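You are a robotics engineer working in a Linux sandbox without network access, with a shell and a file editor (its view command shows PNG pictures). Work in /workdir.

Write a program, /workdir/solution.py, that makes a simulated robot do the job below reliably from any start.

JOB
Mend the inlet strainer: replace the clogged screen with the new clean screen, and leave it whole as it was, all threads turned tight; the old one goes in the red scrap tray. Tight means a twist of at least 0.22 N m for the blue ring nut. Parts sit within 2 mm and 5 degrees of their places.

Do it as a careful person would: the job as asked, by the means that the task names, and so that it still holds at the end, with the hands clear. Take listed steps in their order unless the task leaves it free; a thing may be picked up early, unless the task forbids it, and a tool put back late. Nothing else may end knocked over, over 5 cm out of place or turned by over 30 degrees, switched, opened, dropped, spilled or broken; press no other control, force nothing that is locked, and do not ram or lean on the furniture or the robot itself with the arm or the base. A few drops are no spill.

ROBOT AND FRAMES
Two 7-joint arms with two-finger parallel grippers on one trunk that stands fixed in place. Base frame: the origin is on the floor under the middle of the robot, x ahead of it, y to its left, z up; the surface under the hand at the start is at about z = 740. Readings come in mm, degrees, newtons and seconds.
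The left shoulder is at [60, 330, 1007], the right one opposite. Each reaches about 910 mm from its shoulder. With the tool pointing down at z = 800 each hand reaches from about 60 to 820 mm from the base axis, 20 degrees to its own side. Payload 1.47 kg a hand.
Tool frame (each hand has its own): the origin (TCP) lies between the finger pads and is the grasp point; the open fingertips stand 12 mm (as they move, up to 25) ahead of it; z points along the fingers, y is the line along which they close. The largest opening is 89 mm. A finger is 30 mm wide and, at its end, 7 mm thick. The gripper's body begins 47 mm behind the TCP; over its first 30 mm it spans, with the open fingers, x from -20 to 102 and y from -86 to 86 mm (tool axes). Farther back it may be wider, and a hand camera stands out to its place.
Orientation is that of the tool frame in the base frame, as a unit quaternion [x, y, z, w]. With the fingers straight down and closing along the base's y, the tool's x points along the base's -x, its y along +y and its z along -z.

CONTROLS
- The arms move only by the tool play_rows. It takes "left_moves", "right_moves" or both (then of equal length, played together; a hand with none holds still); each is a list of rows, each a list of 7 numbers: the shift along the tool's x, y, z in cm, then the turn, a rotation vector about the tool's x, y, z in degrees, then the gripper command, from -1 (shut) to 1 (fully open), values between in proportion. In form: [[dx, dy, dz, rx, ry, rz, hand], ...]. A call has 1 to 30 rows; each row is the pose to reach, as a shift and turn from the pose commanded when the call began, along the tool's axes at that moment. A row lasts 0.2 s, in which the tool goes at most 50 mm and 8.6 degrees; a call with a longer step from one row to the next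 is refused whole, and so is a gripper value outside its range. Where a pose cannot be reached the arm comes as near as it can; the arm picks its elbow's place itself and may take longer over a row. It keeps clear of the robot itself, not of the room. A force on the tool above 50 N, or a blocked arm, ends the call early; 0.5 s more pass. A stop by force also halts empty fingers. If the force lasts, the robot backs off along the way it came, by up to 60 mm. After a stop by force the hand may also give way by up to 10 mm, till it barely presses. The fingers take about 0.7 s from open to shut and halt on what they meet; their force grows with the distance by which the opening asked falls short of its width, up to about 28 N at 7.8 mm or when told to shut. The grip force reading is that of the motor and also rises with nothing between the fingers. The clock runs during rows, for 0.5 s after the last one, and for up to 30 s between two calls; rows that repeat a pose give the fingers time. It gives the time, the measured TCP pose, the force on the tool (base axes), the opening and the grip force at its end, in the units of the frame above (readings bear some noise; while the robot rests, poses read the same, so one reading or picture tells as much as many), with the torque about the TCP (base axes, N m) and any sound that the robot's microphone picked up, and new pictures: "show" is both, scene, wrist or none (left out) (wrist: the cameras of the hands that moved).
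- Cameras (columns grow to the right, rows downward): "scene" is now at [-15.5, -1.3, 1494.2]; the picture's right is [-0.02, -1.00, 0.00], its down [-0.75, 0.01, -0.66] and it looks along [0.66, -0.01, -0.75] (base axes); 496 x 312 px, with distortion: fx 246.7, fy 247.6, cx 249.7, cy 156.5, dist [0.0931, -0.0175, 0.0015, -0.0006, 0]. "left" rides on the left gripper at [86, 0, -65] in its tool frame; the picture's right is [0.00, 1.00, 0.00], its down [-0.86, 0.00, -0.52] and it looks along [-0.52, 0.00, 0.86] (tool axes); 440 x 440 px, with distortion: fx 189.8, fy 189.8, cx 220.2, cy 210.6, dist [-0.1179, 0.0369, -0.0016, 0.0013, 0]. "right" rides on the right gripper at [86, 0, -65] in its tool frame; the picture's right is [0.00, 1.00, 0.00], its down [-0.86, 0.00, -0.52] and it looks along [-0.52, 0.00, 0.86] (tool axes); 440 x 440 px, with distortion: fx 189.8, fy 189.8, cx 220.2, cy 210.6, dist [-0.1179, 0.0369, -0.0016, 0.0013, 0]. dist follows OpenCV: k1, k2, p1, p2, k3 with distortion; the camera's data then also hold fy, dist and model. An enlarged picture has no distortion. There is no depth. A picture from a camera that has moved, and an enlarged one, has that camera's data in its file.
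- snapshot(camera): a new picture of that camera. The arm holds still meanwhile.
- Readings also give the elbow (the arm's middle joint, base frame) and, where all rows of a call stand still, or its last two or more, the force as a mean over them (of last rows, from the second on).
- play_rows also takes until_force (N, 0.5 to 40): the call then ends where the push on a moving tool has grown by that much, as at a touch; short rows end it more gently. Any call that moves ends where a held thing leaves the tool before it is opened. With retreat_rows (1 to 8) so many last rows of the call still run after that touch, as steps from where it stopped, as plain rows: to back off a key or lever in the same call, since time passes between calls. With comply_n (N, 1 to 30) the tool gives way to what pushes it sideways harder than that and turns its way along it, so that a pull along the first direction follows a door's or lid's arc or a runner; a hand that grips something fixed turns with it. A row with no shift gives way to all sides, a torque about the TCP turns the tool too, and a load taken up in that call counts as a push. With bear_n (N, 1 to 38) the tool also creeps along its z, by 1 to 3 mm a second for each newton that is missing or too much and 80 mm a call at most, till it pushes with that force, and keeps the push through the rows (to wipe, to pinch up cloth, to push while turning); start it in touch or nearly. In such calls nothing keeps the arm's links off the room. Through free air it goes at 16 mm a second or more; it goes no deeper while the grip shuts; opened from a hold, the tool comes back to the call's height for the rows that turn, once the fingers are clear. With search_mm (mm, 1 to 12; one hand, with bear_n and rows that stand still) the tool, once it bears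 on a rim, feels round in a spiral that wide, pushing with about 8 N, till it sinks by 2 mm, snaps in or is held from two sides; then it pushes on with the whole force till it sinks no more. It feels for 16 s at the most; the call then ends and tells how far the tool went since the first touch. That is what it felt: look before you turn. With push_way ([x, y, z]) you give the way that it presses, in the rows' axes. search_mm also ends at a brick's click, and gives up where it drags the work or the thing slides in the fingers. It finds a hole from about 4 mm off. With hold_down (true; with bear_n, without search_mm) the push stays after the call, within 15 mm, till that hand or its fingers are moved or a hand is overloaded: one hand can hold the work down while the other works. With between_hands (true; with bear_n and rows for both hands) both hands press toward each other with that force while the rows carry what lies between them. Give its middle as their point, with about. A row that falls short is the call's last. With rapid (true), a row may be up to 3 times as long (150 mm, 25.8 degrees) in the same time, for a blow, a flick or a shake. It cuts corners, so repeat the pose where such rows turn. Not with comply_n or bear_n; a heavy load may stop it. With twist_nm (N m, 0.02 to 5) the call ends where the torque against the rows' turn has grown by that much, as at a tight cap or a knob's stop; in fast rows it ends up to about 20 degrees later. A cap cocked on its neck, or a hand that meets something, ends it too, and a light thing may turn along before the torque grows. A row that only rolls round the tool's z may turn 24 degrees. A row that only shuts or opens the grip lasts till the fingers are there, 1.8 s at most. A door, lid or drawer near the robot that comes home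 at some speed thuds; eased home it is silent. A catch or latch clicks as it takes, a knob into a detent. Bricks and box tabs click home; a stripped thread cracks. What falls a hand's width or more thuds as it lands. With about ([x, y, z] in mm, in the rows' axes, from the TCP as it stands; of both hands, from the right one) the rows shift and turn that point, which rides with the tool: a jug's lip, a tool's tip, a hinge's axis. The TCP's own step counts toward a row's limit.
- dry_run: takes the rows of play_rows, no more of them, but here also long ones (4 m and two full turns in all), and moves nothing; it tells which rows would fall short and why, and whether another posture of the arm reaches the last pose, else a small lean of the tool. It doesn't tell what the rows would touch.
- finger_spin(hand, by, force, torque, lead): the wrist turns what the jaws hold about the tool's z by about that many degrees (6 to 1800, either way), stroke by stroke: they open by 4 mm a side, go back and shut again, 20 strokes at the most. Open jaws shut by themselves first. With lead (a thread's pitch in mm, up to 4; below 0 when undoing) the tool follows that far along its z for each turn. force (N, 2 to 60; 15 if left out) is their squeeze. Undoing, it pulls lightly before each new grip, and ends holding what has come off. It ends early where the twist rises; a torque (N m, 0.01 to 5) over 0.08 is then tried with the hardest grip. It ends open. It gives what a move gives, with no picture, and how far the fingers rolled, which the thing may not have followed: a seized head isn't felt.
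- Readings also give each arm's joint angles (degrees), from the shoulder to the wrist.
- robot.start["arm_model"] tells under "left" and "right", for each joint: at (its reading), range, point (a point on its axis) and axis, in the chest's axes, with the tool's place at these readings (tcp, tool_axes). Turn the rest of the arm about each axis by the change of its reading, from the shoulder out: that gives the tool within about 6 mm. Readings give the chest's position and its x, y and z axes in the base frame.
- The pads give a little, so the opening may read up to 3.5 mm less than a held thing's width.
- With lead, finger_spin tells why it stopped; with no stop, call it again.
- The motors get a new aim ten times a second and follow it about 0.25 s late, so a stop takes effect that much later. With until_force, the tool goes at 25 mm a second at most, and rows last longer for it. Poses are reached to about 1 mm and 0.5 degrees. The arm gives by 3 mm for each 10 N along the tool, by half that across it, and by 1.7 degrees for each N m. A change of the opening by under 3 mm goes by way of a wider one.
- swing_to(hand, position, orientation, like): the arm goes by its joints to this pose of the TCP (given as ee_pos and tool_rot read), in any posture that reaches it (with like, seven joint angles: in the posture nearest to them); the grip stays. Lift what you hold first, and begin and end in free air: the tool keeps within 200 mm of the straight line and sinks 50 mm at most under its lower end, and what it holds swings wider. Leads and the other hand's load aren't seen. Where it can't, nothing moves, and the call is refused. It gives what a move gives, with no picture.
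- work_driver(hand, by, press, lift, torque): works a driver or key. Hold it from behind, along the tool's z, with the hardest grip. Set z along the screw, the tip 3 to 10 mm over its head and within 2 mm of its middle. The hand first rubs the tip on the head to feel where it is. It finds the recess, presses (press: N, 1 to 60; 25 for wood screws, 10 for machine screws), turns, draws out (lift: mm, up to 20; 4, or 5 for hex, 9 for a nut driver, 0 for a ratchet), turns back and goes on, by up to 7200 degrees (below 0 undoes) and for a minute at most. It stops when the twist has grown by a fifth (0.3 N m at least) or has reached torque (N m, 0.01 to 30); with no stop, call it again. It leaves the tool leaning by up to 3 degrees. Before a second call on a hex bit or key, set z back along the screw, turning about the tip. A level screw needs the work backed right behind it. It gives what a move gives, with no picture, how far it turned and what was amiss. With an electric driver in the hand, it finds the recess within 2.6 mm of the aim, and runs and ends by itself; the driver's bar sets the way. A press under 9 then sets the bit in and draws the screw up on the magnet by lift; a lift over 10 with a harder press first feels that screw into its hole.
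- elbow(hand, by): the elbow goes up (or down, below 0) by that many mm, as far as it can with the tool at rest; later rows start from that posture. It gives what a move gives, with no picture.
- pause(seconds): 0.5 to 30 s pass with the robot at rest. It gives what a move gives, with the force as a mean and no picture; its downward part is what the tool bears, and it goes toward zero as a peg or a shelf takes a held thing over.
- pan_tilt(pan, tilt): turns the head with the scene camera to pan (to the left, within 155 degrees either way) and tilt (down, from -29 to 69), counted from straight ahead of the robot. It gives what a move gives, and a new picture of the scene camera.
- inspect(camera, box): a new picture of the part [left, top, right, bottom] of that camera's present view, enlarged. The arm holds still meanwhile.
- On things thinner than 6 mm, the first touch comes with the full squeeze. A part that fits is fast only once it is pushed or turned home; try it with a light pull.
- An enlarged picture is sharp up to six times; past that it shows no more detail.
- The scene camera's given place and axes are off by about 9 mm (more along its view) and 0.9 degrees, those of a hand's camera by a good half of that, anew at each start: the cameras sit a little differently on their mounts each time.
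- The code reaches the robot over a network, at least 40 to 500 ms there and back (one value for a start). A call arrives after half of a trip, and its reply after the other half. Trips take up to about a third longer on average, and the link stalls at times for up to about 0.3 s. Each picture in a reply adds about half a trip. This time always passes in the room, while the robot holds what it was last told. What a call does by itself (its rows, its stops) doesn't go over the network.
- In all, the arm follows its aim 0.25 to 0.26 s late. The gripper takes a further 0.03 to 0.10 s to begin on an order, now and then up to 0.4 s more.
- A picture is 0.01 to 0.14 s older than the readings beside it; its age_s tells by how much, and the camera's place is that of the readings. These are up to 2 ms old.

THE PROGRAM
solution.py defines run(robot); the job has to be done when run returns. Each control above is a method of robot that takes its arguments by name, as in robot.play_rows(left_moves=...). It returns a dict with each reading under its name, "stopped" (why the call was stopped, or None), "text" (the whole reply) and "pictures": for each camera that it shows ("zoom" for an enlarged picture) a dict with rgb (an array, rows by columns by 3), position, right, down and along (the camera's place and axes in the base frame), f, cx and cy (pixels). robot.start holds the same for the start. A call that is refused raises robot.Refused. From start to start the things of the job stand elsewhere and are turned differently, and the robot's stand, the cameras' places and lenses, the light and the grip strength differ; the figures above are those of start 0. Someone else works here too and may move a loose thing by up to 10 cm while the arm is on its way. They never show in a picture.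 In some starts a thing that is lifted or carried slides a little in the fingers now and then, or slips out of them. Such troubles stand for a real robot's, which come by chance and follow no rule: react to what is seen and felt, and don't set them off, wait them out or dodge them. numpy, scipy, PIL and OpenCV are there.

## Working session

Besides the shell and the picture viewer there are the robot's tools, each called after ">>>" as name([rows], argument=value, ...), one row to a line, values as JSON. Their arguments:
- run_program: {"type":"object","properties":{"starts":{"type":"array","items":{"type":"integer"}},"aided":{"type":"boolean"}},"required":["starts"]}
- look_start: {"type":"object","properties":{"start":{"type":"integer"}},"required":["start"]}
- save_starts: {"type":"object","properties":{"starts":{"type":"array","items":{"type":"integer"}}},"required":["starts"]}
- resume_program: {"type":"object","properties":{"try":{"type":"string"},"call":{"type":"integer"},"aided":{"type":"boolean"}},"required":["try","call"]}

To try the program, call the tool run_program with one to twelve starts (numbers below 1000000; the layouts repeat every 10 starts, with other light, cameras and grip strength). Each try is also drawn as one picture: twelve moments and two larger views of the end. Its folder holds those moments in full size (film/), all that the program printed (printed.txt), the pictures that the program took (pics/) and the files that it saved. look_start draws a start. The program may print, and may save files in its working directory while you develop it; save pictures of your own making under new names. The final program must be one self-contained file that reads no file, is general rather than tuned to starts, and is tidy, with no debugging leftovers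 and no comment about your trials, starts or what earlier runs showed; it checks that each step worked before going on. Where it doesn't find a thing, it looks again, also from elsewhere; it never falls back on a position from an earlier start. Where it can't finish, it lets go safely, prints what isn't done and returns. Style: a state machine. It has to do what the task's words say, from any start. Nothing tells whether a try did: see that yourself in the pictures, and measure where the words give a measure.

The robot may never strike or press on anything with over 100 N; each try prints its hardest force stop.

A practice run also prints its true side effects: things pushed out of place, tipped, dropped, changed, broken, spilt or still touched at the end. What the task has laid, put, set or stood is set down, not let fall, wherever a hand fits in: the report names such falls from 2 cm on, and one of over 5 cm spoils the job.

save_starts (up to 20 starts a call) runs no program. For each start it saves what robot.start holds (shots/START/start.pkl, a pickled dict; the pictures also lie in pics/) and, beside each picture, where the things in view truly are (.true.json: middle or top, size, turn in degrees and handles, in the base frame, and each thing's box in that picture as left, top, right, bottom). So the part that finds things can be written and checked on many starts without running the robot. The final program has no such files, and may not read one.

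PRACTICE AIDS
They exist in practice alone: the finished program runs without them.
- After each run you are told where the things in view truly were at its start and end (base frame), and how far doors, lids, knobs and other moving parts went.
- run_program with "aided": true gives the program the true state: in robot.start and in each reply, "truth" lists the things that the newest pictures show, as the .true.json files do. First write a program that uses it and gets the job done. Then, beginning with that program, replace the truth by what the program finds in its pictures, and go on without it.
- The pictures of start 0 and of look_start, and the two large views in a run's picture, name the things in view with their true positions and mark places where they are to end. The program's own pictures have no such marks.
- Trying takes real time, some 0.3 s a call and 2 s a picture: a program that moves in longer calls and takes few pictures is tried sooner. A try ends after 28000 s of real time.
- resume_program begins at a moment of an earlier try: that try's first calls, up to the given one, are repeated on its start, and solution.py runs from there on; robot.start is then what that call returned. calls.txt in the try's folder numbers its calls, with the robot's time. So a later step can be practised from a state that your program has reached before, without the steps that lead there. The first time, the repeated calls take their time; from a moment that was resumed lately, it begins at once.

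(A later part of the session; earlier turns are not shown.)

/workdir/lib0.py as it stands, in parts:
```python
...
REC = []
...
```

>>> run_program(starts=[0], aided=true)

```text
start 0: the program ran to its end; ended at 132 s after 44 calls; force stops 0; side effects: none; picture: runs/006_start0/film.png
truly, at the start (base frame, mm): clean screen middle [563.0, 168.0, 765.0], turned -14.0 degrees; clear strainer dome middle [650.0, 160.0, 815.0], turned -90.0 degrees; blue ring nut middle [650.0, 160.0, 787.0], turned -90.0 degrees; clogged screen middle [650.0, 160.0, 811.0], turned -90.0 degrees; red scrap tray top [724.0, -39.0, 744.0], turned -103.0 degrees; red scrap tray middle [724.0, -39.0, 757.0], turned -103.0 degrees
truly, at the end (base frame, mm): clean screen middle [563.0, 168.0, 765.0], turned -14.0 degrees; clear strainer dome middle [650.0, 160.0, 815.0], turned -90.0 degrees; blue ring nut middle [650.0, 160.0, 787.0], turned -90.0 degrees; clogged screen middle [650.0, 160.0, 811.0], turned -90.0 degrees; red scrap tray top [724.0, -39.0, 744.0], turned -103.0 degrees; red scrap tray middle [724.0, -39.0, 757.0], turned -103.0 degrees; strainer leaflet middle [938.0, 74.0, 873.0], turned -93.0 degrees
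oot_top_z': [740.0, 775.0]}]}
{'stopped': None, 'text': 'every row is in reach', 'every row is in reach': '', 'truth': [{'name': 'clean screen', 'centre': [563.0, 168.0, 765.0], 'size': [27.0, 27.0, 50.0], 'yaw': -14.0, 'tilt': 0, 'foot_top_z': [740.0, 790.0]}, {'name': 'clear strainer dome', 'centre': [650.0, 160.0, 815.0], 'size': [45.0, 45.0, 58.0], 'yaw': -90.0, 'tilt': 0, 'foot_top_z': [786.0, 844.0]}, {'name': 'blue ring nut', 'centre': [650.0, 160.0, 787.0], 'size': [58.0, 58.0, 18.0], 'yaw': -90.0, 'tilt': 0, 'foot_top_z': [778.0, 796.0]}, {'name': 'clogged screen', 'centre': [650.0, 160.0, 811.0], 'size': [27.0, 27.0, 50.0], 'yaw': -90.0, 'tilt': 0, 'foot_top_z': [786.0, 836.0]}, {'name': 'red scrap tray', 'top': [724.0, -39.0, 744.0], 'size': [99.0, 124.0], 'yaw': -103.0}, {'name': 'red scrap tray', 'centre': [724.0, -39.0, 757.0], 'size': [105.0, 130.0, 35.0], 'yaw': -103.0, 'tilt': 0, 'foot_top_z': [740.0, 775.0]}]}
lin 13.0 [[0.8, 0.3, -1.0], [0.8, 0.3, -0.8], [0.6, 1.5, -1.0], [0.7, -0.8, 0.3], [0.9, -2.8, -0.8], [1.7, -0.5, 0.9]] [28.8, 35.9, 3.7, 77.8, -2.5, 66.6, -27.2]
lin+5 16.5 [[-1.2, -1.5, -0.8], [-0.9, -0.9, -0.8], [0.3, 0.8, -0.9], [0.9, -0.1, 0.1], [1.7, -1.7, -1.2], [-1.2, 0.0, -0.8]] [27.2, 35.4, 6.0, 78.8, -3.9, 66.1, -26.3]
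ease10 20.4 [[0.4, -0.4, 0.4], [0.1, 0.2, -0.6], [-0.7, 0.5, -0.2], [0.2, 0.0, -0.4], [0.0, -0.8, 0.2], [0.5, -0.6, 0.2]] [24.0, 36.1, 10.5, 78.1, -6.8, 66.6, -24.8]
ease10+4 25.3 [[-0.5, -0.2, -0.7], [0.5, 0.5, 0.0], [-0.4, -0.2, 0.4], [0.0, -0.4, 0.5], [-0.2, 0.3, 0.0], [-1.2, 0.8, -1.3]] [22.7, 35.8, 12.1, 79.0, -7.8, 66.2, -24.2]
ease20 34.9 [[0.7, -0.4, -0.4], [0.1, 0.4, 1.1], [1.1, -0.2, -0.4], [-0.2, 0.1, 0.7], [-0.3, -0.5, 0.0], [-0.3, -0.6, -0.6]] [20.8, 36.5, 15.1, 78.2, -9.8, 66.7, -23.0]
swing 11.4 [[0.7, 1.1, 0.1], [0.2, 0.0, 0.7], [0.3, 0.1, -0.2], [-0.1, -0.3, 0.1], [0.3, 0.1, 0.4], [0.1, 0.9, 0.4]] [28.1, 35.4, 4.5, 78.6, -2.6, 66.1, -27.3]
[600.1   0.8 900.4] [-0.7 -0.2 -0.3]
[600.1   0.8 900.4] [-1.   0.1 -0.6]
[600.1   0.8 900.4] [ 0.7  0.1 -1.2]
dict_keys(['stopped', 'text', 'time_s', 'left_ee_pos', 'left_tool_rot', 'left_ft_force', 'left_mean force', 'left_ft_torque', 'left_gripper_width', 'left_gripper_force', 'left_joint angles', 'left_elbow', 'right_ee_pos', 'right_tool_rot', 'right_ft_force', 'right_mean force', 'right_ft_torque', 'right_gripper_width', 'right_gripper_force', 'right_joint angles', 'right_elbow', 'chest position', 'chest axes', 'head pan, tilt', 'truth', 'pictures'])
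```

```bash
cd /workdir; head -9 runs/006_start0/printed.txt | cut -c1-900
```

```text
call 2.1 [ 520.2 -279.1 1150. ] cp [ 520.2 -279.1 1150. ] e [  0.1  -0.1 -29.7] f [-0.4  0.7 -0.3] Tz 0.0 w 88.3 
   >> []
[19.3, -0.7, -12.9, 87.5, -0.1, 93.1, -143.9]
call 4.9 [519.7 260.6 919. ] cp [519.7 260.6 919. ] e [ -0.1  -0.2 119.9] f [-0.4  0.1  0.2] Tz -0.02 w 88.8 
   >> []
[14.0, 2.2, -5.4, 122.6, 0.1, 55.3, -51.5]
{'stopped': None, 'text': 'every row is in reach', 'every row is in reach': '', 'truth': [{'name': 'clean screen', 'centre': [563.0, 168.0, 765.0], 'size': [27.0, 27.0, 50.0], 'yaw': -14.0, 'tilt': 0, 'foot_top_z': [740.0, 790.0]}, {'name': 'clear strainer dome', 'centre': [650.0, 160.0, 815.0], 'size': [45.0, 45.0, 58.0], 'yaw': -90.0, 'tilt': 0, 'foot_top_z': [786.0, 844.0]}, {'name': 'blue ring nut', 'centre': [650.0, 160.0, 787.0], 'size': [58.0, 58.0, 18.0], 'yaw': -90.0, 'tilt': 0, 'foot_top_z': [778.0, 796.0]}, {'name': 'clogged screen', 'centre': [650.0, 160.0, 811.0], 'size': [27.0, 27.0, 50.0], 'yaw': -90.0, 'tilt': 0, 'foot_top_z': [786.0, 836.0]}, {'name': 'red scrap tray', 'top': [724.0, -39.0, 744.0], 'size': [99.0, 124.0], 'yaw': -103.0}, {'name': 'red scrap tray', 'centre': [724.0, -39.0, 757.0], 'size': [105.0, 130.0, 35.0], 'yaw': -103.0, 'tilt': 0, 'foot_top_z': [740.0
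{'stopped': None, 'text': 'left hand would fall short: row 1 (row 1: the arm is stretched; short by 540.0 mm and 0.0 degrees; no clear posture reaches the last pose from here)', 'left hand would fall short': 'row 1 (row 1: the arm is stretched; short by 540.0 mm and 0.0 degrees; no clear posture reaches the last pose from here)', 'truth': [{'name': 'clean screen', 'centre': [563.0, 168.0, 765.0], 'size': [27.0, 27.0, 50.0], 'yaw': -14.0, 'tilt': 0, 'foot_top_z': [740.0, 790.0]}, {'name': 'clear strainer dome', 'centre': [650.0, 160.0, 815.0], 'size': [45.0, 45.0, 58.0], 'yaw': -90.0, 'tilt': 0, 'foot_top_z': [786.0, 844.0]}, {'name': 'blue ring nut', 'centre': [650.0, 160.0, 787.0], 'size': [58.0, 58.0, 18.0], 'yaw': -90.0, 'tilt': 0, 'foot_top_z': [778.0, 796.0]}, {'name': 'clogged screen', 'centre': [650.0, 160.0, 811.0], 'size': [27.0, 27.0, 50.0], 'yaw': -90.0, 'tilt': 0, 'foot_top_z
{'stopped': None, 'text': 'every row is in reach', 'every row is in reach': '', 'truth': [{'name': 'clean screen', 'centre': [563.0, 168.0, 765.0], 'size': [27.0, 27.0, 50.0], 'yaw': -14.0, 'tilt': 0, 'foot_top_z': [740.0, 790.0]}, {'name': 'clear strainer dome', 'centre': [650.0, 160.0, 815.0], 'size': [45.0, 45.0, 58.0], 'yaw': -90.0, 'tilt': 0, 'foot_top_z': [786.0, 844.0]}, {'name': 'blue ring nut', 'centre': [650.0, 160.0, 787.0], 'size': [58.0, 58.0, 18.0], 'yaw': -90.0, 'tilt': 0, 'foot_top_z': [778.0, 796.0]}, {'name': 'clogged screen', 'centre': [650.0, 160.0, 811.0], 'size': [27.0, 27.0, 50.0], 'yaw': -90.0, 'tilt': 0, 'foot_top_z': [786.0, 836.0]}, {'name': 'red scrap tray', 'top': [724.0, -39.0, 744.0], 'size': [99.0, 124.0], 'yaw': -103.0}, {'name': 'red scrap tray', 'centre': [724.0, -39.0, 757.0], 'size': [105.0, 130.0, 35.0], 'yaw': -103.0, 'tilt': 0, 'foot_top_z': [740.0
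```

```bash
cd /workdir; cat > solution.py <<'E'
import numpy as np, cv2, pickle
from scipy.spatial.transform import Rotation as Rot
np.set_printoptions(suppress=True, precision=1)
LOG=open('log.txt','w')
def log(*a): print(*a,file=LOG,flush=True)
def down_rot(yaw=0.0, pitch=0.0):
    return Rot.from_euler('z', yaw, degrees=True) * Rot.from_quat([0, 1, 0, 0]) * Rot.from_euler('y', pitch, degrees=True)
def G(w): return w / 89 * 2 - 1
def project(pic, pts):
    d = np.atleast_2d(pts) - pic['position']
    z = d @ pic['along']; x = d @ pic['right'] / z; y = d @ pic['down'] / z
    if 'dist' in pic:
        k1, k2, p1, p2, k3 = pic['dist']; r2 = x * x + y * y; g = 1 + r2 * (k1 + r2 * (k2 + r2 * k3))
        x, y = x * g + 2 * p1 * x * y + p2 * (r2 + 2 * x * x), y * g + p1 * (r2 + 2 * y * y) + 2 * p2 * x * y
    return np.c_[pic['cx'] + pic['f'] * x, pic['cy'] + pic.get('fy', pic['f']) * y]
T={};REC=[]
NM={'clean screen':'new','clear strainer dome':'dome','blue ring nut':'nut','clogged screen':'old','red scrap tray':'tray','strainer leaflet':'leaf'}
class Lost(Exception): pass
class Arm:
    def __init__(s, robot):
        s.robot=robot; s.take(robot.start); s.cp,s.cr=s.p.copy(),s.r; s.grip=1.; s.held=None; s.unsure=False
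    def take(s, rep):
        s.rep=rep; s.p=np.array(rep['left_ee_pos']); s.r=Rot.from_quat(rep['left_tool_rot']); s.f=np.array(rep['left_ft_force']); s.w=rep['left_gripper_width']; s.truth(rep)
    def truth(s,rep):
        for t in rep.get('truth') or []:
            if 'centre' in t and t['name'] in NM:
                n=NM[t['name']]; c=np.array(t['centre'])
                if n in T and n!=getattr(s,'held',None) and np.linalg.norm(c-T[n][0])>4: log('  ** MOVED',n,T[n],c,t['tilt'])
                T[n]=(c,t['tilt'],t['yaw'])
    def note(s,tag):
        rep=s.rep
        ex=[l for l in rep['text'].split('\n') if not l.startswith(('left', 'right_', 'chest', 'head', 'time_s'))]
        log(tag,rep['time_s'],s.p,'f',s.f,'w',s.w,rep['left_gripper_force'],*( [s.held,s.r.inv().apply(T[s.held][0]-s.p),T[s.held][1]] if s.held else []),rep['stopped'] or '',ex or '')
    def go(s,p=None,r=None,grip=None,speed=150,**kw):
        p=s.cp if p is None else np.array(p,float); r=s.cr if r is None else r
        if grip is not None: s.grip=grip
        d=s.cr.inv().apply(p-s.cp); rv=(s.cr.inv()*r).as_rotvec(degrees=True)
        if np.linalg.norm(rv)>130:
            s.go((s.cp+p)/2,s.cr*Rot.from_rotvec(rv/2,degrees=True)); return s.go(p,r)
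        D=np.linalg.norm(d);n=int(min(30,np.ceil(max(1,D/speed*5+(3 if D>1 else 0),np.linalg.norm(rv)/5.3))))
        ks=[(1-np.cos(np.pi*k/n))/2 for k in range(1,n+1)]
        rows=[[float(x) for x in (*(d*k/10),*(rv*k),s.grip)] for k in ks]
        if s.held: kw['show']='wrist'
        s.take(s.robot.play_rows(left_moves=rows,**kw))
        if s.rep['stopped']: s.cp,s.cr=s.p.copy(),s.r; s.unsure=True
        else:
            s.cp,s.cr=p,r
            if D>5: s.cp=p+(s.p-p)*(1 if s.unsure else .3); s.unsure=False
        s.note('go')
        if s.held and (s.w<15 or 'left the' in (s.rep['stopped'] or '')): raise Lost
    def swing(s,p,r,like):
        s.take(s.robot.swing_to(hand='left',position=list(p),orientation=list(r.as_quat()),like=like)); s.cp,s.cr=np.array(p,float),r; s.note('swing')
    def spin(s,**kw):
        s.take(s.robot.finger_spin(hand='left',**kw)); s.cp,s.cr=s.p.copy(),s.r; s.unsure=True; s.note('spin')
    def zoom(A,target,half,tag):
        rb=A.robot
        r=rb.snapshot(camera='left'); pic=r['pictures']['left']; A.truth(r); z=None
        if half:
            u,v=project(pic,target)[0]
            h=max(37,half*pic['f']/((np.array(target)-pic['position'])@pic['along']))
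            u=np.clip(u,h,440-h); v=np.clip(v,h,440-h)
            z=rb.inspect(camera='left',box=[int(u-h),int(v-h),int(u+h),int(v+h)])['pictures']['zoom']
        REC.append(dict(tag=tag,wide=pic,zoom=z,p=A.p,q=A.r.as_quat(),w=A.w,truth=dict(T)))
def Z(p,z): return np.array([p[0],p[1],z])
def job(robot):
    L=Arm(robot)
    robot.swing_to(hand='right', position=[520, -280, 1150], orientation=list(down_rot(-30).as_quat()), like=[6, 0, 0, 95, 0, 85, -140])
    S=T['nut'][0]
    L.swing([S[0]-130,S[1]-30,980],down_rot(0),[30,0,0,110,0,70,-150]); L.zoom(0,0,'survey')
    for yaw,z in [(0,920),(0,880),(90,880),(180,880)]:
        L.go(Z(S,z),down_rot(yaw)); L.zoom(Z(S,796),45,'cal')
    r=down_rot(10)
    L.go(Z(S,880),down_rot(90)); L.go(Z(S,803),speed=60)
    L.spin(by=-1440,force=40,lead=-3); L.grip=-1; L.held='nut'
    def put(P,zc,op,r):
        L.zoom(L.p,45,L.held+' held')
        L.go(Z(P,L.cp[2]),r); dz=L.p[2]-T[L.held][0][2]
        L.go(Z(P,zc+dz+10)); L.go(Z(P,zc+dz-6),speed=10,until_force=3)
        n=L.held;L.held=None;L.go(grip=G(op)); L.go(Z(P,870)); L.zoom(Z(P,zc),45,n+' parked')
    N=np.array([450,360.]);D=np.array([560,360.])
    L.go(Z(S,880),speed=40); put(N,749,85,down_rot(120))
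    L.go(Z(S,880),r); L.go(Z(S,826),grip=G(65)); L.go(grip=-1); L.held='dome'; L.go(Z(S,888),speed=40); put(D,769,65,r)
    tr=T['tray'][0]; az=np.degrees(np.arctan2(tr[1]-330,tr[0]-60)); rt=down_rot(az+180,35)
    L.go(Z(S,880),rt); L.zoom(Z(S,815),45,'old seated'); L.go(Z(S,826),grip=G(55)); L.go(grip=-1); L.held='old'; L.go(Z(S,850),speed=40)
    L.go(Z((S+tr)/2,850)); L.go(Z(T['tray'][0],850)); put(T['tray'][0],769,45,rt)
    L.go(Z(S,890),grip=1); L.go(r=r)
    def pick(n,dz,op,zl,r):
        for i in range(3):
            P=T[n][0]; L.go(Z(P,870),r,grip=G(op)); L.zoom(P,45,n+' look')
            if np.linalg.norm(P-T[n][0])<4: break
        L.go(Z(P,P[2]+dz),speed=80); L.zoom(P,45,n+' between'); L.go(grip=-1); L.held=n; L.go(Z(P,zl),speed=100); L.go(Z(S,zl)); L.zoom(L.p,45,n+' held')
        o=L.p-T[n][0]; L.go(Z(S+o,zl)); return o
    d=T['new'][0]-S; a=np.degrees(np.arctan2(d[1],d[0])); a=(a+15)%180-15
    o=pick('new',16,50,848,down_rot(a) if np.hypot(*d[:2])<110 else r); L.go(Z(S+o,805+o[2]),speed=10,until_force=5); L.held=None; L.go(grip=G(60)); L.go(Z(S,880)); L.zoom(Z(S,815),45,'new seated')
    o=pick('dome',11,65,888,r); L.go(Z(S+o,809+o[2]),speed=15,until_force=5); L.held=None; L.go(grip=G(70)); L.go(Z(S,880)); L.zoom(Z(S,815),45,'dome seated')
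    o=pick('nut',16,89,880,r); L.go(Z(S+o,785+o[2]),speed=15,until_force=5); L.held=None
    L.spin(by=1440,force=30,lead=3,torque=0.35); L.go(grip=1); L.go(Z(S,880)); L.zoom(Z(S,800),45,'done')
def run(robot):
    try: job(robot)
    except Lost:
        log('LOST'); L=Arm(robot); L.take(robot.pause(seconds=3)); L.cp,L.cr=L.p.copy(),L.r; L.note('pause'); L.go(Z(L.p,950)); L.zoom(0,0,'lost'); log(T)
    finally: pickle.dump(REC,open('rec.pkl','wb'))
E
```

```text
(no output)
```

>>> run_program(starts=[0,1,3,4,5,6,7,8,9,10], aided=true)

```text
start 0: the program ran to its end; ended at 157 s after 53 calls; force stops 1, the hardest at 50 N; side effects: none; picture: runs/007_start0/film.png
truly, at the start (base frame, mm): clean screen middle [563.0, 168.0, 765.0], turned -14.0 degrees; clear strainer dome middle [650.0, 160.0, 815.0], turned -90.0 degrees; blue ring nut middle [650.0, 160.0, 787.0], turned -90.0 degrees; clogged screen middle [650.0, 160.0, 811.0], turned -90.0 degrees; red scrap tray top [724.0, -39.0, 744.0], turned -103.0 degrees; red scrap tray middle [724.0, -39.0, 757.0], turned -103.0 degrees
truly, at the end (base frame, mm): clean screen middle [563.0, 168.0, 765.0], turned -14.0 degrees; clear strainer dome middle [577.0, 341.0, 769.0], turned -86.0 degrees; blue ring nut middle [665.0, 292.0, 749.0], turned 27.0 degrees; clogged screen middle [650.0, 160.0, 811.0], turned -90.0 degrees; red scrap tray top [724.0, -39.0, 744.0], turned -103.0 degrees; red scrap tray middle [724.0, -39.0, 757.0], turned -103.0 degrees

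start 1: the program ran to its end; ended at 123 s after 35 calls; force stops 0; side effects: none; picture: runs/007_start1/film.png
truly, at the start (base frame, mm): clean screen middle [561.0, 27.0, 765.0], turned 38.0 degrees; clear strainer dome middle [600.0, 110.0, 815.0], turned -90.0 degrees; blue ring nut middle [600.0, 110.0, 787.0], turned -90.0 degrees; clogged screen middle [600.0, 110.0, 811.0], turned -90.0 degrees; red scrap tray top [760.0, -83.0, 744.0], turned -72.0 degrees
truly, at the end (base frame, mm): clean screen middle [561.0, 27.0, 765.0], turned 38.0 degrees; clear strainer dome middle [600.0, 110.0, 815.0], turned -90.0 degrees; blue ring nut middle [664.0, 238.0, 749.0], turned 24.0 degrees; clogged screen middle [600.0, 110.0, 811.0], turned -90.0 degrees; red scrap tray top [760.0, -83.0, 744.0], turned -72.0 degrees; strainer leaflet middle [798.0, 235.0, 873.0], turned -100.0 degrees

start 3: the program ran to its end; ended at 137 s after 52 calls; force stops 0; side effects: none; picture: runs/007_start3/film.png
truly, at the start (base frame, mm): clean screen middle [533.0, 154.0, 765.0], turned -9.0 degrees; clear strainer dome middle [650.0, 110.0, 815.0], turned -90.0 degrees; blue ring nut middle [650.0, 110.0, 787.0], turned -90.0 degrees; clogged screen middle [650.0, 110.0, 811.0], turned -90.0 degrees; red scrap tray top [612.0, -109.0, 744.0], turned -116.0 degrees; red scrap tray middle [612.0, -109.0, 757.0], turned -116.0 degrees
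truly, at the end (base frame, mm): clean screen middle [533.0, 154.0, 765.0], turned -9.0 degrees; clear strainer dome middle [564.0, 363.0, 769.0], turned -95.0 degrees; blue ring nut middle [671.0, 254.0, 749.0], turned 25.0 degrees; clogged screen middle [635.0, 198.0, 754.0], turned -3.0 degrees; red scrap tray top [612.0, -109.0, 744.0], turned -116.0 degrees; nozzle cap middle [570.0, 640.0, 751.0], turned -30.0 degrees; red scrap tray middle [612.0, -109.0, 757.0], turned -116.0 degrees; nozzle cap middle [645.0, 640.0, 751.0], turned 0.0 degrees

start 4: the program ran to its end; ended at 135 s after 52 calls; force stops 0; side effects: none; picture: runs/007_start4/film.png
truly, at the start (base frame, mm): clean screen middle [687.0, 61.0, 765.0], turned 70.0 degrees; clear strainer dome middle [700.0, 160.0, 815.0], turned -90.0 degrees; blue ring nut middle [700.0, 160.0, 787.0], turned -90.0 degrees; clogged screen middle [700.0, 160.0, 811.0], turned -90.0 degrees; red scrap tray top [697.0, -61.0, 744.0], turned 102.0 degrees; red scrap tray middle [697.0, -61.0, 757.0], turned 102.0 degrees
truly, at the end (base frame, mm): clean screen middle [687.0, 61.0, 765.0], turned 70.0 degrees; clear strainer dome middle [562.0, 362.0, 769.0], turned -92.0 degrees; blue ring nut middle [679.0, 309.0, 749.0], turned 27.0 degrees; clogged screen middle [620.0, 279.0, 754.0], turned -149.0 degrees; red scrap tray top [697.0, -61.0, 744.0], turned 102.0 degrees; red scrap tray middle [697.0, -61.0, 757.0], turned 102.0 degrees

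start 5: the program ran to its end; ended at 135 s after 52 calls; force stops 1, the hardest at 50 N; side effects: none; picture: runs/007_start5/film.png
truly, at the start (base frame, mm): clean screen middle [664.0, 182.0, 765.0], turned -133.0 degrees; clear strainer dome middle [650.0, 110.0, 815.0], turned -90.0 degrees; blue ring nut middle [650.0, 110.0, 787.0], turned -90.0 degrees; clogged screen middle [650.0, 110.0, 811.0], turned -90.0 degrees; red scrap tray top [562.0, -34.0, 744.0], turned 161.0 degrees; red scrap tray middle [562.0, -34.0, 757.0], turned 161.0 degrees
truly, at the end (base frame, mm): clean screen middle [675.0, 184.0, 765.0], turned -136.0 degrees; clear strainer dome middle [563.0, 366.0, 769.0], turned -93.0 degrees; blue ring nut middle [623.0, 233.0, 749.0], turned 24.0 degrees; clogged screen middle [624.0, 241.0, 765.0], turned 103.0 degrees; red scrap tray top [562.0, -34.0, 744.0], turned 161.0 degrees; red scrap tray middle [562.0, -34.0, 757.0], turned 161.0 degrees; strainer leaflet middle [860.0, 179.0, 873.0], turned -89.0 degrees; nozzle cap middle [570.0, 640.0, 751.0], turned -30.0 degrees; nozzle cap middle [645.0, 640.0, 751.0], turned 0.0 degrees

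start 6: the program crashed; ended at 98 s after 29 calls; force stops 0; side effects: none; picture: runs/007_start6/film.png
truly, at the start (base frame, mm): clean screen middle [588.0, -63.0, 765.0], turned -2.0 degrees; clear strainer dome middle [700.0, 110.0, 815.0], turned -90.0 degrees; blue ring nut middle [700.0, 110.0, 787.0], turned -90.0 degrees; clogged screen middle [700.0, 110.0, 811.0], turned -90.0 degrees; red scrap tray top [754.0, -84.0, 744.0], turned -102.0 degrees; red scrap tray middle [754.0, -84.0, 757.0], turned -102.0 degrees
truly, at the end (base frame, mm): clean screen middle [588.0, -63.0, 765.0], turned -2.0 degrees; clear strainer dome middle [700.0, 110.0, 815.0], turned -90.0 degrees; blue ring nut middle [724.0, 256.0, 749.0], turned 20.0 degrees; clogged screen middle [700.0, 110.0, 811.0], turned -90.0 degrees; red scrap tray top [754.0, -84.0, 744.0], turned -102.0 degrees; strainer leaflet middle [1001.0, 185.0, 873.0], turned -93.0 degrees; nozzle cap middle [695.0, 640.0, 751.0], turned 0.0 degrees; hose stem middle [780.0, 637.0, 750.0], turned 143.0 degrees; red scrap tray middle [754.0, -84.0, 757.0], turned -102.0 degrees; nozzle cap middle [620.0, 640.0, 751.0], turned -30.0 degrees
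Traceback (most recent call last):
  File "solution.py", line 99, in run
    try: job(robot)
         ~~~^^^^^^^
  File "solution.py", line 81, in job
    L.go(Z(S,880),speed=40); put(N,749,85,down_rot(120))
                             ~~~^^^^^^^^^^^^^^^^^^^^^^^^
  File "solution.py", line 79, in put
    n=L.held;L.held=None;L.go(grip=G(op)); L.go(Z(P,870)); L.zoom(Z(P,zc),45,n+' parked')
                                                           ~~~~~~^^^^^^^^^^^^^^^^^^^^^^^^
  File "solution.py", line 62, in zoom
    z=rb.inspect(camera='left',box=[int(u-h),int(v-h),int(u+h),int(v+h)])['pictures']['zoom']
      ~~~~~~~~~~^^^^^^^^^^^^^^^^^^^^^^^^^^^^^^^^^^^^^^^^^^^^^^^^^^^^^^^^^
Refused: -210 is not a number from 0 to 440

start 7: the program ran to its end; ended at 124 s after 35 calls; force stops 0; side effects: none; picture: runs/007_start7/film.png
truly, at the start (base frame, mm): clean screen middle [710.0, 42.0, 765.0], turned -64.0 degrees; clear strainer dome middle [600.0, 110.0, 815.0], turned -90.0 degrees; blue ring nut middle [600.0, 110.0, 787.0], turned -90.0 degrees; clogged screen middle [600.0, 110.0, 811.0], turned -90.0 degrees; red scrap tray top [461.0, -74.0, 744.0], turned -101.0 degrees; red scrap tray middle [461.0, -74.0, 757.0], turned -101.0 degrees
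truly, at the end (base frame, mm): clean screen middle [710.0, 42.0, 765.0], turned -64.0 degrees; clear strainer dome middle [600.0, 111.0, 815.0], turned -89.0 degrees; blue ring nut middle [655.0, 224.0, 749.0], turned 23.0 degrees; clogged screen middle [600.0, 110.0, 811.0], turned -90.0 degrees; red scrap tray top [461.0, -74.0, 744.0], turned -101.0 degrees; red scrap tray middle [461.0, -74.0, 757.0], turned -101.0 degrees

start 8: the program ran to its end; ended at 153 s after 51 calls; force stops 0; side effects: none; picture: runs/007_start8/film.png
truly, at the start (base frame, mm): clean screen middle [614.0, 66.0, 765.0], turned -11.0 degrees; clear strainer dome middle [650.0, 160.0, 815.0], turned -90.0 degrees; blue ring nut middle [650.0, 160.0, 787.0], turned -90.0 degrees; clogged screen middle [650.0, 160.0, 811.0], turned -90.0 degrees; red scrap tray top [657.0, -71.0, 744.0], turned -105.0 degrees; red scrap tray middle [657.0, -71.0, 757.0], turned -105.0 degrees
truly, at the end (base frame, mm): clean screen middle [614.0, 66.0, 765.0], turned -11.0 degrees; clear strainer dome middle [561.0, 365.0, 769.0], turned -91.0 degrees; blue ring nut middle [659.0, 289.0, 749.0], turned 28.0 degrees; clogged screen middle [650.0, 160.0, 811.0], turned -90.0 degrees; red scrap tray top [657.0, -71.0, 744.0], turned -105.0 degrees; red scrap tray middle [657.0, -71.0, 757.0], turned -105.0 degrees; nozzle cap middle [570.0, 690.0, 751.0], turned -30.0 degrees

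start 9: the program ran to its end; ended at 156 s after 51 calls; force stops 0; side effects: none; picture: runs/007_start9/film.png
truly, at the start (base frame, mm): clean screen middle [500.0, 177.0, 765.0], turned 19.0 degrees; clear strainer dome middle [600.0, 160.0, 815.0], turned -90.0 degrees; blue ring nut middle [600.0, 160.0, 787.0], turned -90.0 degrees; clogged screen middle [600.0, 160.0, 811.0], turned -90.0 degrees; red scrap tray top [492.0, -8.0, 744.0], turned -24.0 degrees; red scrap tray middle [492.0, -8.0, 757.0], turned -24.0 degrees
truly, at the end (base frame, mm): clean screen middle [500.0, 177.0, 765.0], turned 19.0 degrees; clear strainer dome middle [561.0, 360.0, 769.0], turned -93.0 degrees; blue ring nut middle [611.0, 280.0, 749.0], turned 32.0 degrees; clogged screen middle [600.0, 160.0, 811.0], turned -90.0 degrees; red scrap tray top [492.0, -8.0, 744.0], turned -24.0 degrees; strainer leaflet middle [849.0, 294.0, 873.0], turned -84.0 degrees; red scrap tray middle [492.0, -8.0, 757.0], turned -24.0 degrees; nozzle cap middle [520.0, 690.0, 751.0], turned -30.0 degrees; nozzle cap middle [595.0, 690.0, 751.0], turned 0.0 degrees

start 10: the program ran to its end; ended at 147 s after 53 calls; force stops 1, the hardest at 50 N; side effects: none; picture: runs/007_start10/film.png
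truly, at the start (base frame, mm): clean screen middle [563.0, 168.0, 765.0], turned -14.0 degrees; clear strainer dome middle [650.0, 160.0, 815.0], turned -90.0 degrees; blue ring nut middle [650.0, 160.0, 787.0], turned -90.0 degrees; clogged screen middle [650.0, 160.0, 811.0], turned -90.0 degrees; red scrap tray top [724.0, -39.0, 744.0], turned -103.0 degrees; red scrap tray middle [724.0, -39.0, 757.0], turned -103.0 degrees
truly, at the end (base frame, mm): clean screen middle [563.0, 168.0, 765.0], turned -14.0 degrees; clear strainer dome middle [560.0, 354.0, 769.0], turned -72.0 degrees; blue ring nut middle [663.0, 297.0, 749.0], turned 28.0 degrees; clogged screen middle [650.0, 160.0, 811.0], turned -90.0 degrees; red scrap tray top [724.0, -39.0, 744.0], turned -103.0 degrees; red scrap tray middle [724.0, -39.0, 757.0], turned -103.0 degrees
```

```bash
cd /workdir; sed -n '7,40p' runs/007_start0/log.txt | cut -c1-200; grep -h -i "force on the tool\|blocked" runs/007_*/log.txt | grep -v "as was asked" | cut -c1-200; grep -h "^spin" runs/007_*/log.txt | cut -c1-150
```

```text
go 28.1 [650.9 159.9 803.5] f [ 0.3  0.2 -1. ] w 88.8 0.0  
  ** MOVED nut (array([650., 160., 787.]), 0, -90.0) [650. 159. 799.] 0
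spin 86.4 [649.3 159.4 815.8] f [-0.3 -0.4 -0.4] w 58.7 28.1 it has come off its thread and is still held ['fingers rolled: -801.0', 'strokes: 6', 'stopped: it has come off its thread and is still hel
go 89.6 [649.9 160.2 880.8] f [1.2 0.2 0.2] w 58.7 27.8 nut [-0.1 -0.2 16.8] 0  
go 94.0 [596.3 215.3 879.6] f [ 0.   0.4 -0.5] w 58.7 27.4 nut [ 0.4 -0.2 16.6] 0  
go 97.3 [641.9 256.1 775.9] f [-0.4  0.1  0.4] w 58.7 27.8 nut [-0.  -0.2 16.9] 0  
go 102.2 [665.4 292.4 766.3] f [-0.1  0.3  0.6] w 58.7 27.7 nut [-0.3 -0.6 17.3] 0 stopped in row 20 (left hand): the force on the tool changed by as much as was asked; the commanded pose now lies on 
go 103.7 [664.5 292.5 765.2] f [ 0.5 -0.3 -0.3] w 84.6 0.1  
go 106.9 [449.8 361.2 869.7] f [ 0.5  0.1 -0.4] w 84.6 0.1  
go 111.2 [649.4 158.8 879.6] f [ 0.  -0.1  0.1] w 84.6 0.0  
go 113.0 [648.9 160.  825.8] f [-0.5 -0.4 -0.4] w 64.4 0.1  
go 114.9 [649.1 160.  826.3] f [-0.5  0.   0.3] w 37.1 27.3  
go 117.9 [649.4 159.6 886.4] f [-0.3  0.2 -0.1] w 37.1 27.2 dome [-0.5 -0.7 11.4] 0  
go 121.9 [560.9 359.5 887.8] f [-0.1 -1.5 -1.2] w 37.1 27.9 dome [-0.2  0.4 10.8] 0  
go 124.3 [560.4 359.3 790.1] f [-1.   0.   0.1] w 37.1 27.9 dome [-0.6 -0.5 11.1] 0  
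go 127.0 [559.9 359.8 780.4] f [-0.2 -0.8  0.2] w 37.1 28.0 dome [-0.2  0.1 11.4] 0 stopped in row 9 (left hand): the force on the tool changed by as much as was asked; the commanded pose now lies on 
go 128.5 [559.9 359.9 780.4] f [-0.6 -0.5 -1.2] w 65.2 0.0  
go 130.5 [560.3 359.9 870.1] f [ 0.2 -0.1  0. ] w 65.2 0.1  
go 133.6 [580.9 312.9 871.8] f [ 0.1  0.2 -0.4] w 65.2 0.0  
go 134.8 [580.9 312.2 871.9] f [-0.8 -0.6  0. ] w 65.2 0.0  
  ** MOVED dome (array([560., 360., 769.]), 0, -90.0) [568. 348. 769.] 0
go 137.8 [559.5 318.9 804.5] f [-0.6  0.3  2.8] w 58.1 0.9  
  ** MOVED dome (array([568., 348., 769.]), 0, -86.0) [577. 341. 769.] 0
go 143.6 [559.2 318.8 802.7] f [0.3 0.5 0.3] w 27.8 20.4  
go 146.6 [498.7 302.7 803.3] f [ 0.6 -0.9 -0.1] w 27.8 20.1 old [ -17.1 -206.3   21.2] 0  
go 149.3 [376.5 275.2 762.6] f [0.1 0.1 1.1] w 38.2 2.6 old [-124.4 -273.7    3.3] 0 stopped in row 9 (left hand): the force on the tool passed its limit at 50 N (the readings are from after the stop)
go 151.4 [425.8 230.8 775.3] f [ 0.7  0.3 -0.9] w 0.1 22.9 old [-119.4 -205.6    1.1] 0  ['stops so far: 1, the hardest at 50 N']
LOST
  ** MOVED dome (array([577., 341., 769.]), 0, -86.0) [650. 160. 815.] 0
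  ** MOVED nut (array([665., 292., 749.]), 0, 27.0) [650. 160. 787.] 0
  ** MOVED dome (array([650., 160., 815.]), 0, -90.0) [577. 341. 769.] 0
  ** MOVED nut (array([650., 160., 787.]), 0, -90.0) [665. 292. 749.] 0
pause 155.3 [425.5 230.6 775.3] f [-0.2 -0.5  0.4] w 0.1 23.1  ['stops so far: 1, the hardest at 50 N']
go 156.7 [425.5 231.3 804.7] f [ 0.7  0.4 -0.2] w 88.5 0.0  ['stops so far: 1, the hardest at 50 N']
go 149.3 [376.5 275.2 762.6] f [0.1 0.1 1.1] w 38.2 2.6 old [-124.4 -273.7    3.3] 0 stopped in row 9 (left hand): the force on the tool passed its limit at 50 N (the readings are from after the stop)
go 138.5 [387.7 277.8 762.4] f [-1.1 -0.8 -0.6] w 44.0 1.2 old [-113.6 -268.5   -7.1] 0 stopped in row 8 (left hand): the force on the tool passed its limit at 50 N (the readings are from after the st
go 92.5 [638.1 212.1 810.5] f [0.4 0.2 1. ] w 58.3 26.8 nut [-0.3 -0.1 17.5] 2 stopped in row 8 (left hand): the force on the tool passed its limit at 50 N (the readings are from after the stop); the 
spin 86.4 [649.3 159.4 815.8] f [-0.3 -0.4 -0.4] w 58.7 28.1 it has come off its thread and is still held ['fingers rolled: -801.0', 'strokes: 6', 'st
spin 84.1 [600.2 110.1 815.6] f [-0.9 -0.3  0.1] w 58.3 27.3 it has come off its thread and is still held ['fingers rolled: -801.0', 'strokes: 6', 'st
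spin 82.4 [649.7 159.9 815.7] f [-0.6 -0.1 -0.2] w 58.5 28.0 it has come off its thread and is still held ['fingers rolled: -801.0', 'strokes: 6', 'st
spin 83.2 [649.5 110.4 816.6] f [ 0.  -0.2  0.1] w 58.4 27.7 it has come off its thread and is still held ['fingers rolled: -791.0', 'strokes: 6', 'st
spin 82.4 [699.2 160.2 814.4] f [-0.1  0.6 -0.5] w 58.4 28.2 it has come off its thread and is still held ['fingers rolled: -791.0', 'strokes: 6', 'st
spin 83.0 [649.7 110.2 814.9] f [-0.5 -0.9 -0.4] w 58.3 26.2 it has come off its thread and is still held ['fingers rolled: -791.0', 'strokes: 6', 'st
spin 81.8 [700.  109.5 815.7] f [ 0.  -0.3 -0.3] w 58.2 28.2 it has come off its thread and is still held ['fingers rolled: -791.0', 'strokes: 6', 'st
spin 85.2 [599.  110.1 815.5] f [-1.2  0.  -0.6] w 58.5 27.5 it has come off its thread and is still held ['fingers rolled: -801.0', 'strokes: 6', 'st
spin 87.2 [650.2 160.3 814.8] f [-0.4 -0.4  0.3] w 58.3 27.7 it has come off its thread and is still held ['fingers rolled: -801.0', 'strokes: 6', 'st
spin 88.7 [600.7 160.3 815.8] f [ 0.4 -0.3 -0.6] w 58.7 27.8 it has come off its thread and is still held ['fingers rolled: -801.0', 'strokes: 6', 'st
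```

```bash
cd /workdir; python3 - <<'E'
s=open('solution.py').read()
s=s.replace("""        if np.linalg.norm(rv)>130:
            s.go((s.cp+p)/2,s.cr*Rot.from_rotvec(rv/2,degrees=True)); return s.go(p,r)
""","""        def yw(R,q):
            y=R.apply([0,1,0]); az=np.degrees(np.arctan2(q[1]-330,q[0]-60)); return (np.degrees(np.arctan2(y[1],y[0]))-90-az)%360+az
        y0,y1=yw(s.cr,s.cp),yw(r,p)
        if abs(y1-y0)>125:
            k=110/abs(y1-y0); s.go(s.cp+(p-s.cp)*k,down_rot(y0+(y1-y0)*k)); return s.go(p,r)
""")
s=s.replace("""        s.note('go')
""","""        s.note('go')
        if not s.rep['stopped'] and np.linalg.norm(s.p-p)>8: log('SHORT',p,s.rep['left_joint angles']); s.held=None; raise Lost
""")
s=s.replace("""    L=Arm(robot)
    robot""","""    global L
    L=Arm(robot)
    robot""").replace("log('LOST'); L=Arm(robot);","log('LOST'); L.held=None;")
s=s.replace("r=down_rot(10)","r=down_rot(25)").replace("(a+15)%180-15","a%180")
open('solution.py','w').write(s)
E
cp solution.py aided1.py
```

```text
(no output)
```

>>> run_program(starts=[0,1,3,4,5,6,7,8,9,10], aided=true)

```text
start 0: the program ran to its end; ended at 100 s after 25 calls; force stops 0; side effects: st ring is still touched; picture: runs/008_start0/film.png
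truly, at the start (base frame, mm): clean screen middle [563.0, 168.0, 765.0], turned -14.0 degrees; clear strainer dome middle [650.0, 160.0, 815.0], turned -90.0 degrees; blue ring nut middle [650.0, 160.0, 787.0], turned -90.0 degrees; clogged screen middle [650.0, 160.0, 811.0], turned -90.0 degrees; red scrap tray top [724.0, -39.0, 744.0], turned -103.0 degrees; red scrap tray middle [724.0, -39.0, 757.0], turned -103.0 degrees
truly, at the end (base frame, mm): clean screen middle [563.0, 168.0, 765.0], turned -14.0 degrees; clear strainer dome middle [650.0, 160.0, 815.0], turned -90.0 degrees; blue ring nut middle [592.0, 216.0, 934.0], turned 28.0 degrees; clogged screen middle [650.0, 160.0, 811.0], turned -90.0 degrees; red scrap tray top [724.0, -39.0, 744.0], turned -103.0 degrees; red scrap tray middle [724.0, -39.0, 757.0], turned -103.0 degrees; strainer leaflet middle [938.0, 74.0, 873.0], turned -93.0 degrees

start 1: the program ran to its end; ended at 97 s after 25 calls; force stops 0; side effects: st ring is still touched; picture: runs/008_start1/film.png
truly, at the start (base frame, mm): clean screen middle [561.0, 27.0, 765.0], turned 38.0 degrees; clear strainer dome middle [600.0, 110.0, 815.0], turned -90.0 degrees; blue ring nut middle [600.0, 110.0, 787.0], turned -90.0 degrees; clogged screen middle [600.0, 110.0, 811.0], turned -90.0 degrees; red scrap tray top [760.0, -83.0, 744.0], turned -72.0 degrees
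truly, at the end (base frame, mm): clean screen middle [561.0, 27.0, 765.0], turned 38.0 degrees; clear strainer dome middle [600.0, 110.0, 815.0], turned -90.0 degrees; blue ring nut middle [561.0, 175.0, 932.0], turned 25.0 degrees; clogged screen middle [600.0, 110.0, 811.0], turned -90.0 degrees; red scrap tray top [760.0, -83.0, 744.0], turned -72.0 degrees; strainer leaflet middle [798.0, 235.0, 873.0], turned -100.0 degrees; red scrap tray middle [760.0, -83.0, 757.0], turned -72.0 degrees

start 3: the program ran to its end; ended at 96 s after 25 calls; force stops 0; side effects: st ring is still touched; picture: runs/008_start3/film.png
truly, at the start (base frame, mm): clean screen middle [533.0, 154.0, 765.0], turned -9.0 degrees; clear strainer dome middle [650.0, 110.0, 815.0], turned -90.0 degrees; blue ring nut middle [650.0, 110.0, 787.0], turned -90.0 degrees; clogged screen middle [650.0, 110.0, 811.0], turned -90.0 degrees; red scrap tray top [612.0, -109.0, 744.0], turned -116.0 degrees; red scrap tray middle [612.0, -109.0, 757.0], turned -116.0 degrees
truly, at the end (base frame, mm): clean screen middle [533.0, 154.0, 765.0], turned -9.0 degrees; clear strainer dome middle [650.0, 110.0, 815.0], turned -90.0 degrees; blue ring nut middle [589.0, 187.0, 935.0], turned 24.0 degrees; clogged screen middle [650.0, 110.0, 811.0], turned -90.0 degrees; red scrap tray top [612.0, -109.0, 744.0], turned -116.0 degrees; red scrap tray middle [612.0, -109.0, 757.0], turned -116.0 degrees; strainer leaflet middle [928.0, -22.0, 873.0], turned -92.0 degrees

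start 4: the program ran to its end; ended at 281 s after 113 calls; force stops 0; side effects: none; picture: runs/008_start4/film.png
truly, at the start (base frame, mm): clean screen middle [687.0, 61.0, 765.0], turned 70.0 degrees; clear strainer dome middle [700.0, 160.0, 815.0], turned -90.0 degrees; blue ring nut middle [700.0, 160.0, 787.0], turned -90.0 degrees; clogged screen middle [700.0, 160.0, 811.0], turned -90.0 degrees; red scrap tray top [697.0, -61.0, 744.0], turned 102.0 degrees; red scrap tray middle [697.0, -61.0, 757.0], turned 102.0 degrees
truly, at the end (base frame, mm): clean screen middle [700.0, 159.0, 811.0], turned 70.0 degrees; clear strainer dome middle [700.0, 160.0, 815.0], turned -90.0 degrees; blue ring nut middle [700.0, 160.0, 787.0], turned 127.0 degrees; clogged screen middle [697.0, -61.0, 769.0], turned -90.0 degrees; red scrap tray top [697.0, -61.0, 744.0], turned 102.0 degrees; strainer leaflet middle [941.0, 84.0, 873.0], turned -98.0 degrees; red scrap tray middle [697.0, -61.0, 757.0], turned 102.0 degrees

start 5: the program ran to its end; ended at 97 s after 25 calls; force stops 0; side effects: st ring is still touched; picture: runs/008_start5/film.png
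truly, at the start (base frame, mm): clean screen middle [664.0, 182.0, 765.0], turned -133.0 degrees; clear strainer dome middle [650.0, 110.0, 815.0], turned -90.0 degrees; blue ring nut middle [650.0, 110.0, 787.0], turned -90.0 degrees; clogged screen middle [650.0, 110.0, 811.0], turned -90.0 degrees; red scrap tray top [562.0, -34.0, 744.0], turned 161.0 degrees; red scrap tray middle [562.0, -34.0, 757.0], turned 161.0 degrees
truly, at the end (base frame, mm): clean screen middle [664.0, 182.0, 765.0], turned -133.0 degrees; clear strainer dome middle [650.0, 110.0, 815.0], turned -90.0 degrees; blue ring nut middle [588.0, 187.0, 932.0], turned 24.0 degrees; clogged screen middle [650.0, 110.0, 811.0], turned -90.0 degrees; red scrap tray top [562.0, -34.0, 744.0], turned 161.0 degrees; strainer leaflet middle [860.0, 179.0, 873.0], turned -89.0 degrees; red scrap tray middle [562.0, -34.0, 757.0], turned 161.0 degrees

start 6: the program ran to its end; ended at 168 s after 72 calls; force stops 0; side effects: none; picture: runs/008_start6/film.png
truly, at the start (base frame, mm): clean screen middle [588.0, -63.0, 765.0], turned -2.0 degrees; clear strainer dome middle [700.0, 110.0, 815.0], turned -90.0 degrees; blue ring nut middle [700.0, 110.0, 787.0], turned -90.0 degrees; clogged screen middle [700.0, 110.0, 811.0], turned -90.0 degrees; red scrap tray top [754.0, -84.0, 744.0], turned -102.0 degrees; red scrap tray middle [754.0, -84.0, 757.0], turned -102.0 degrees
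truly, at the end (base frame, mm): clean screen middle [582.0, 35.0, 765.0], turned -7.0 degrees; clear strainer dome middle [561.0, 361.0, 769.0], turned -86.0 degrees; blue ring nut middle [450.0, 360.0, 749.0], turned 128.0 degrees; clogged screen middle [754.0, -85.0, 769.0], turned -90.0 degrees; red scrap tray top [754.0, -84.0, 744.0], turned -102.0 degrees; red scrap tray middle [754.0, -84.0, 757.0], turned -102.0 degrees

start 7: the program ran to its end; ended at 99 s after 25 calls; force stops 0; side effects: st ring is still touched; picture: runs/008_start7/film.png
truly, at the start (base frame, mm): clean screen middle [710.0, 42.0, 765.0], turned -64.0 degrees; clear strainer dome middle [600.0, 110.0, 815.0], turned -90.0 degrees; blue ring nut middle [600.0, 110.0, 787.0], turned -90.0 degrees; clogged screen middle [600.0, 110.0, 811.0], turned -90.0 degrees; red scrap tray top [461.0, -74.0, 744.0], turned -101.0 degrees; red scrap tray middle [461.0, -74.0, 757.0], turned -101.0 degrees
truly, at the end (base frame, mm): clean screen middle [710.0, 42.0, 765.0], turned -64.0 degrees; clear strainer dome middle [600.0, 110.0, 815.0], turned -89.0 degrees; blue ring nut middle [561.0, 172.0, 934.0], turned 24.0 degrees; clogged screen middle [600.0, 110.0, 811.0], turned -90.0 degrees; red scrap tray top [461.0, -74.0, 744.0], turned -101.0 degrees; red scrap tray middle [461.0, -74.0, 757.0], turned -101.0 degrees; strainer leaflet middle [896.0, 134.0, 873.0], turned -89.0 degrees

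start 8: the program ran to its end; ended at 101 s after 25 calls; force stops 0; side effects: st ring is still touched; picture: runs/008_start8/film.png
truly, at the start (base frame, mm): clean screen middle [614.0, 66.0, 765.0], turned -11.0 degrees; clear strainer dome middle [650.0, 160.0, 815.0], turned -90.0 degrees; blue ring nut middle [650.0, 160.0, 787.0], turned -90.0 degrees; clogged screen middle [650.0, 160.0, 811.0], turned -90.0 degrees; red scrap tray top [657.0, -71.0, 744.0], turned -105.0 degrees; red scrap tray middle [657.0, -71.0, 757.0], turned -105.0 degrees
truly, at the end (base frame, mm): clean screen middle [614.0, 66.0, 765.0], turned -11.0 degrees; clear strainer dome middle [650.0, 160.0, 815.0], turned -90.0 degrees; blue ring nut middle [593.0, 214.0, 927.0], turned 27.0 degrees; clogged screen middle [650.0, 160.0, 811.0], turned -90.0 degrees; red scrap tray top [657.0, -71.0, 744.0], turned -105.0 degrees; red scrap tray middle [657.0, -71.0, 757.0], turned -105.0 degrees; strainer leaflet middle [929.0, 115.0, 873.0], turned -87.0 degrees

start 9: the program ran to its end; ended at 105 s after 25 calls; force stops 0; side effects: st ring is still touched; picture: runs/008_start9/film.png
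truly, at the start (base frame, mm): clean screen middle [500.0, 177.0, 765.0], turned 19.0 degrees; clear strainer dome middle [600.0, 160.0, 815.0], turned -90.0 degrees; blue ring nut middle [600.0, 160.0, 787.0], turned -90.0 degrees; clogged screen middle [600.0, 160.0, 811.0], turned -90.0 degrees; red scrap tray top [492.0, -8.0, 744.0], turned -24.0 degrees; red scrap tray middle [492.0, -8.0, 757.0], turned -24.0 degrees
truly, at the end (base frame, mm): clean screen middle [500.0, 177.0, 765.0], turned 19.0 degrees; clear strainer dome middle [600.0, 160.0, 815.0], turned -90.0 degrees; blue ring nut middle [555.0, 220.0, 931.0], turned 31.0 degrees; clogged screen middle [600.0, 160.0, 811.0], turned -90.0 degrees; red scrap tray top [492.0, -8.0, 744.0], turned -24.0 degrees; red scrap tray middle [492.0, -8.0, 757.0], turned -24.0 degrees; strainer leaflet middle [849.0, 294.0, 873.0], turned -84.0 degrees

start 10: the program ran to its end; ended at 95 s after 25 calls; force stops 0; side effects: st ring is still touched; picture: runs/008_start10/film.png
truly, at the start (base frame, mm): clean screen middle [563.0, 168.0, 765.0], turned -14.0 degrees; clear strainer dome middle [650.0, 160.0, 815.0], turned -90.0 degrees; blue ring nut middle [650.0, 160.0, 787.0], turned -90.0 degrees; clogged screen middle [650.0, 160.0, 811.0], turned -90.0 degrees; red scrap tray top [724.0, -39.0, 744.0], turned -103.0 degrees; red scrap tray middle [724.0, -39.0, 757.0], turned -103.0 degrees
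truly, at the end (base frame, mm): clean screen middle [563.0, 168.0, 765.0], turned -14.0 degrees; clear strainer dome middle [650.0, 161.0, 815.0], turned -90.0 degrees; blue ring nut middle [593.0, 215.0, 932.0], turned 27.0 degrees; clogged screen middle [650.0, 160.0, 811.0], turned -90.0 degrees; red scrap tray top [724.0, -39.0, 744.0], turned -103.0 degrees; red scrap tray middle [724.0, -39.0, 757.0], turned -103.0 degrees; strainer leaflet middle [938.0, 74.0, 873.0], turned -93.0 degrees
```

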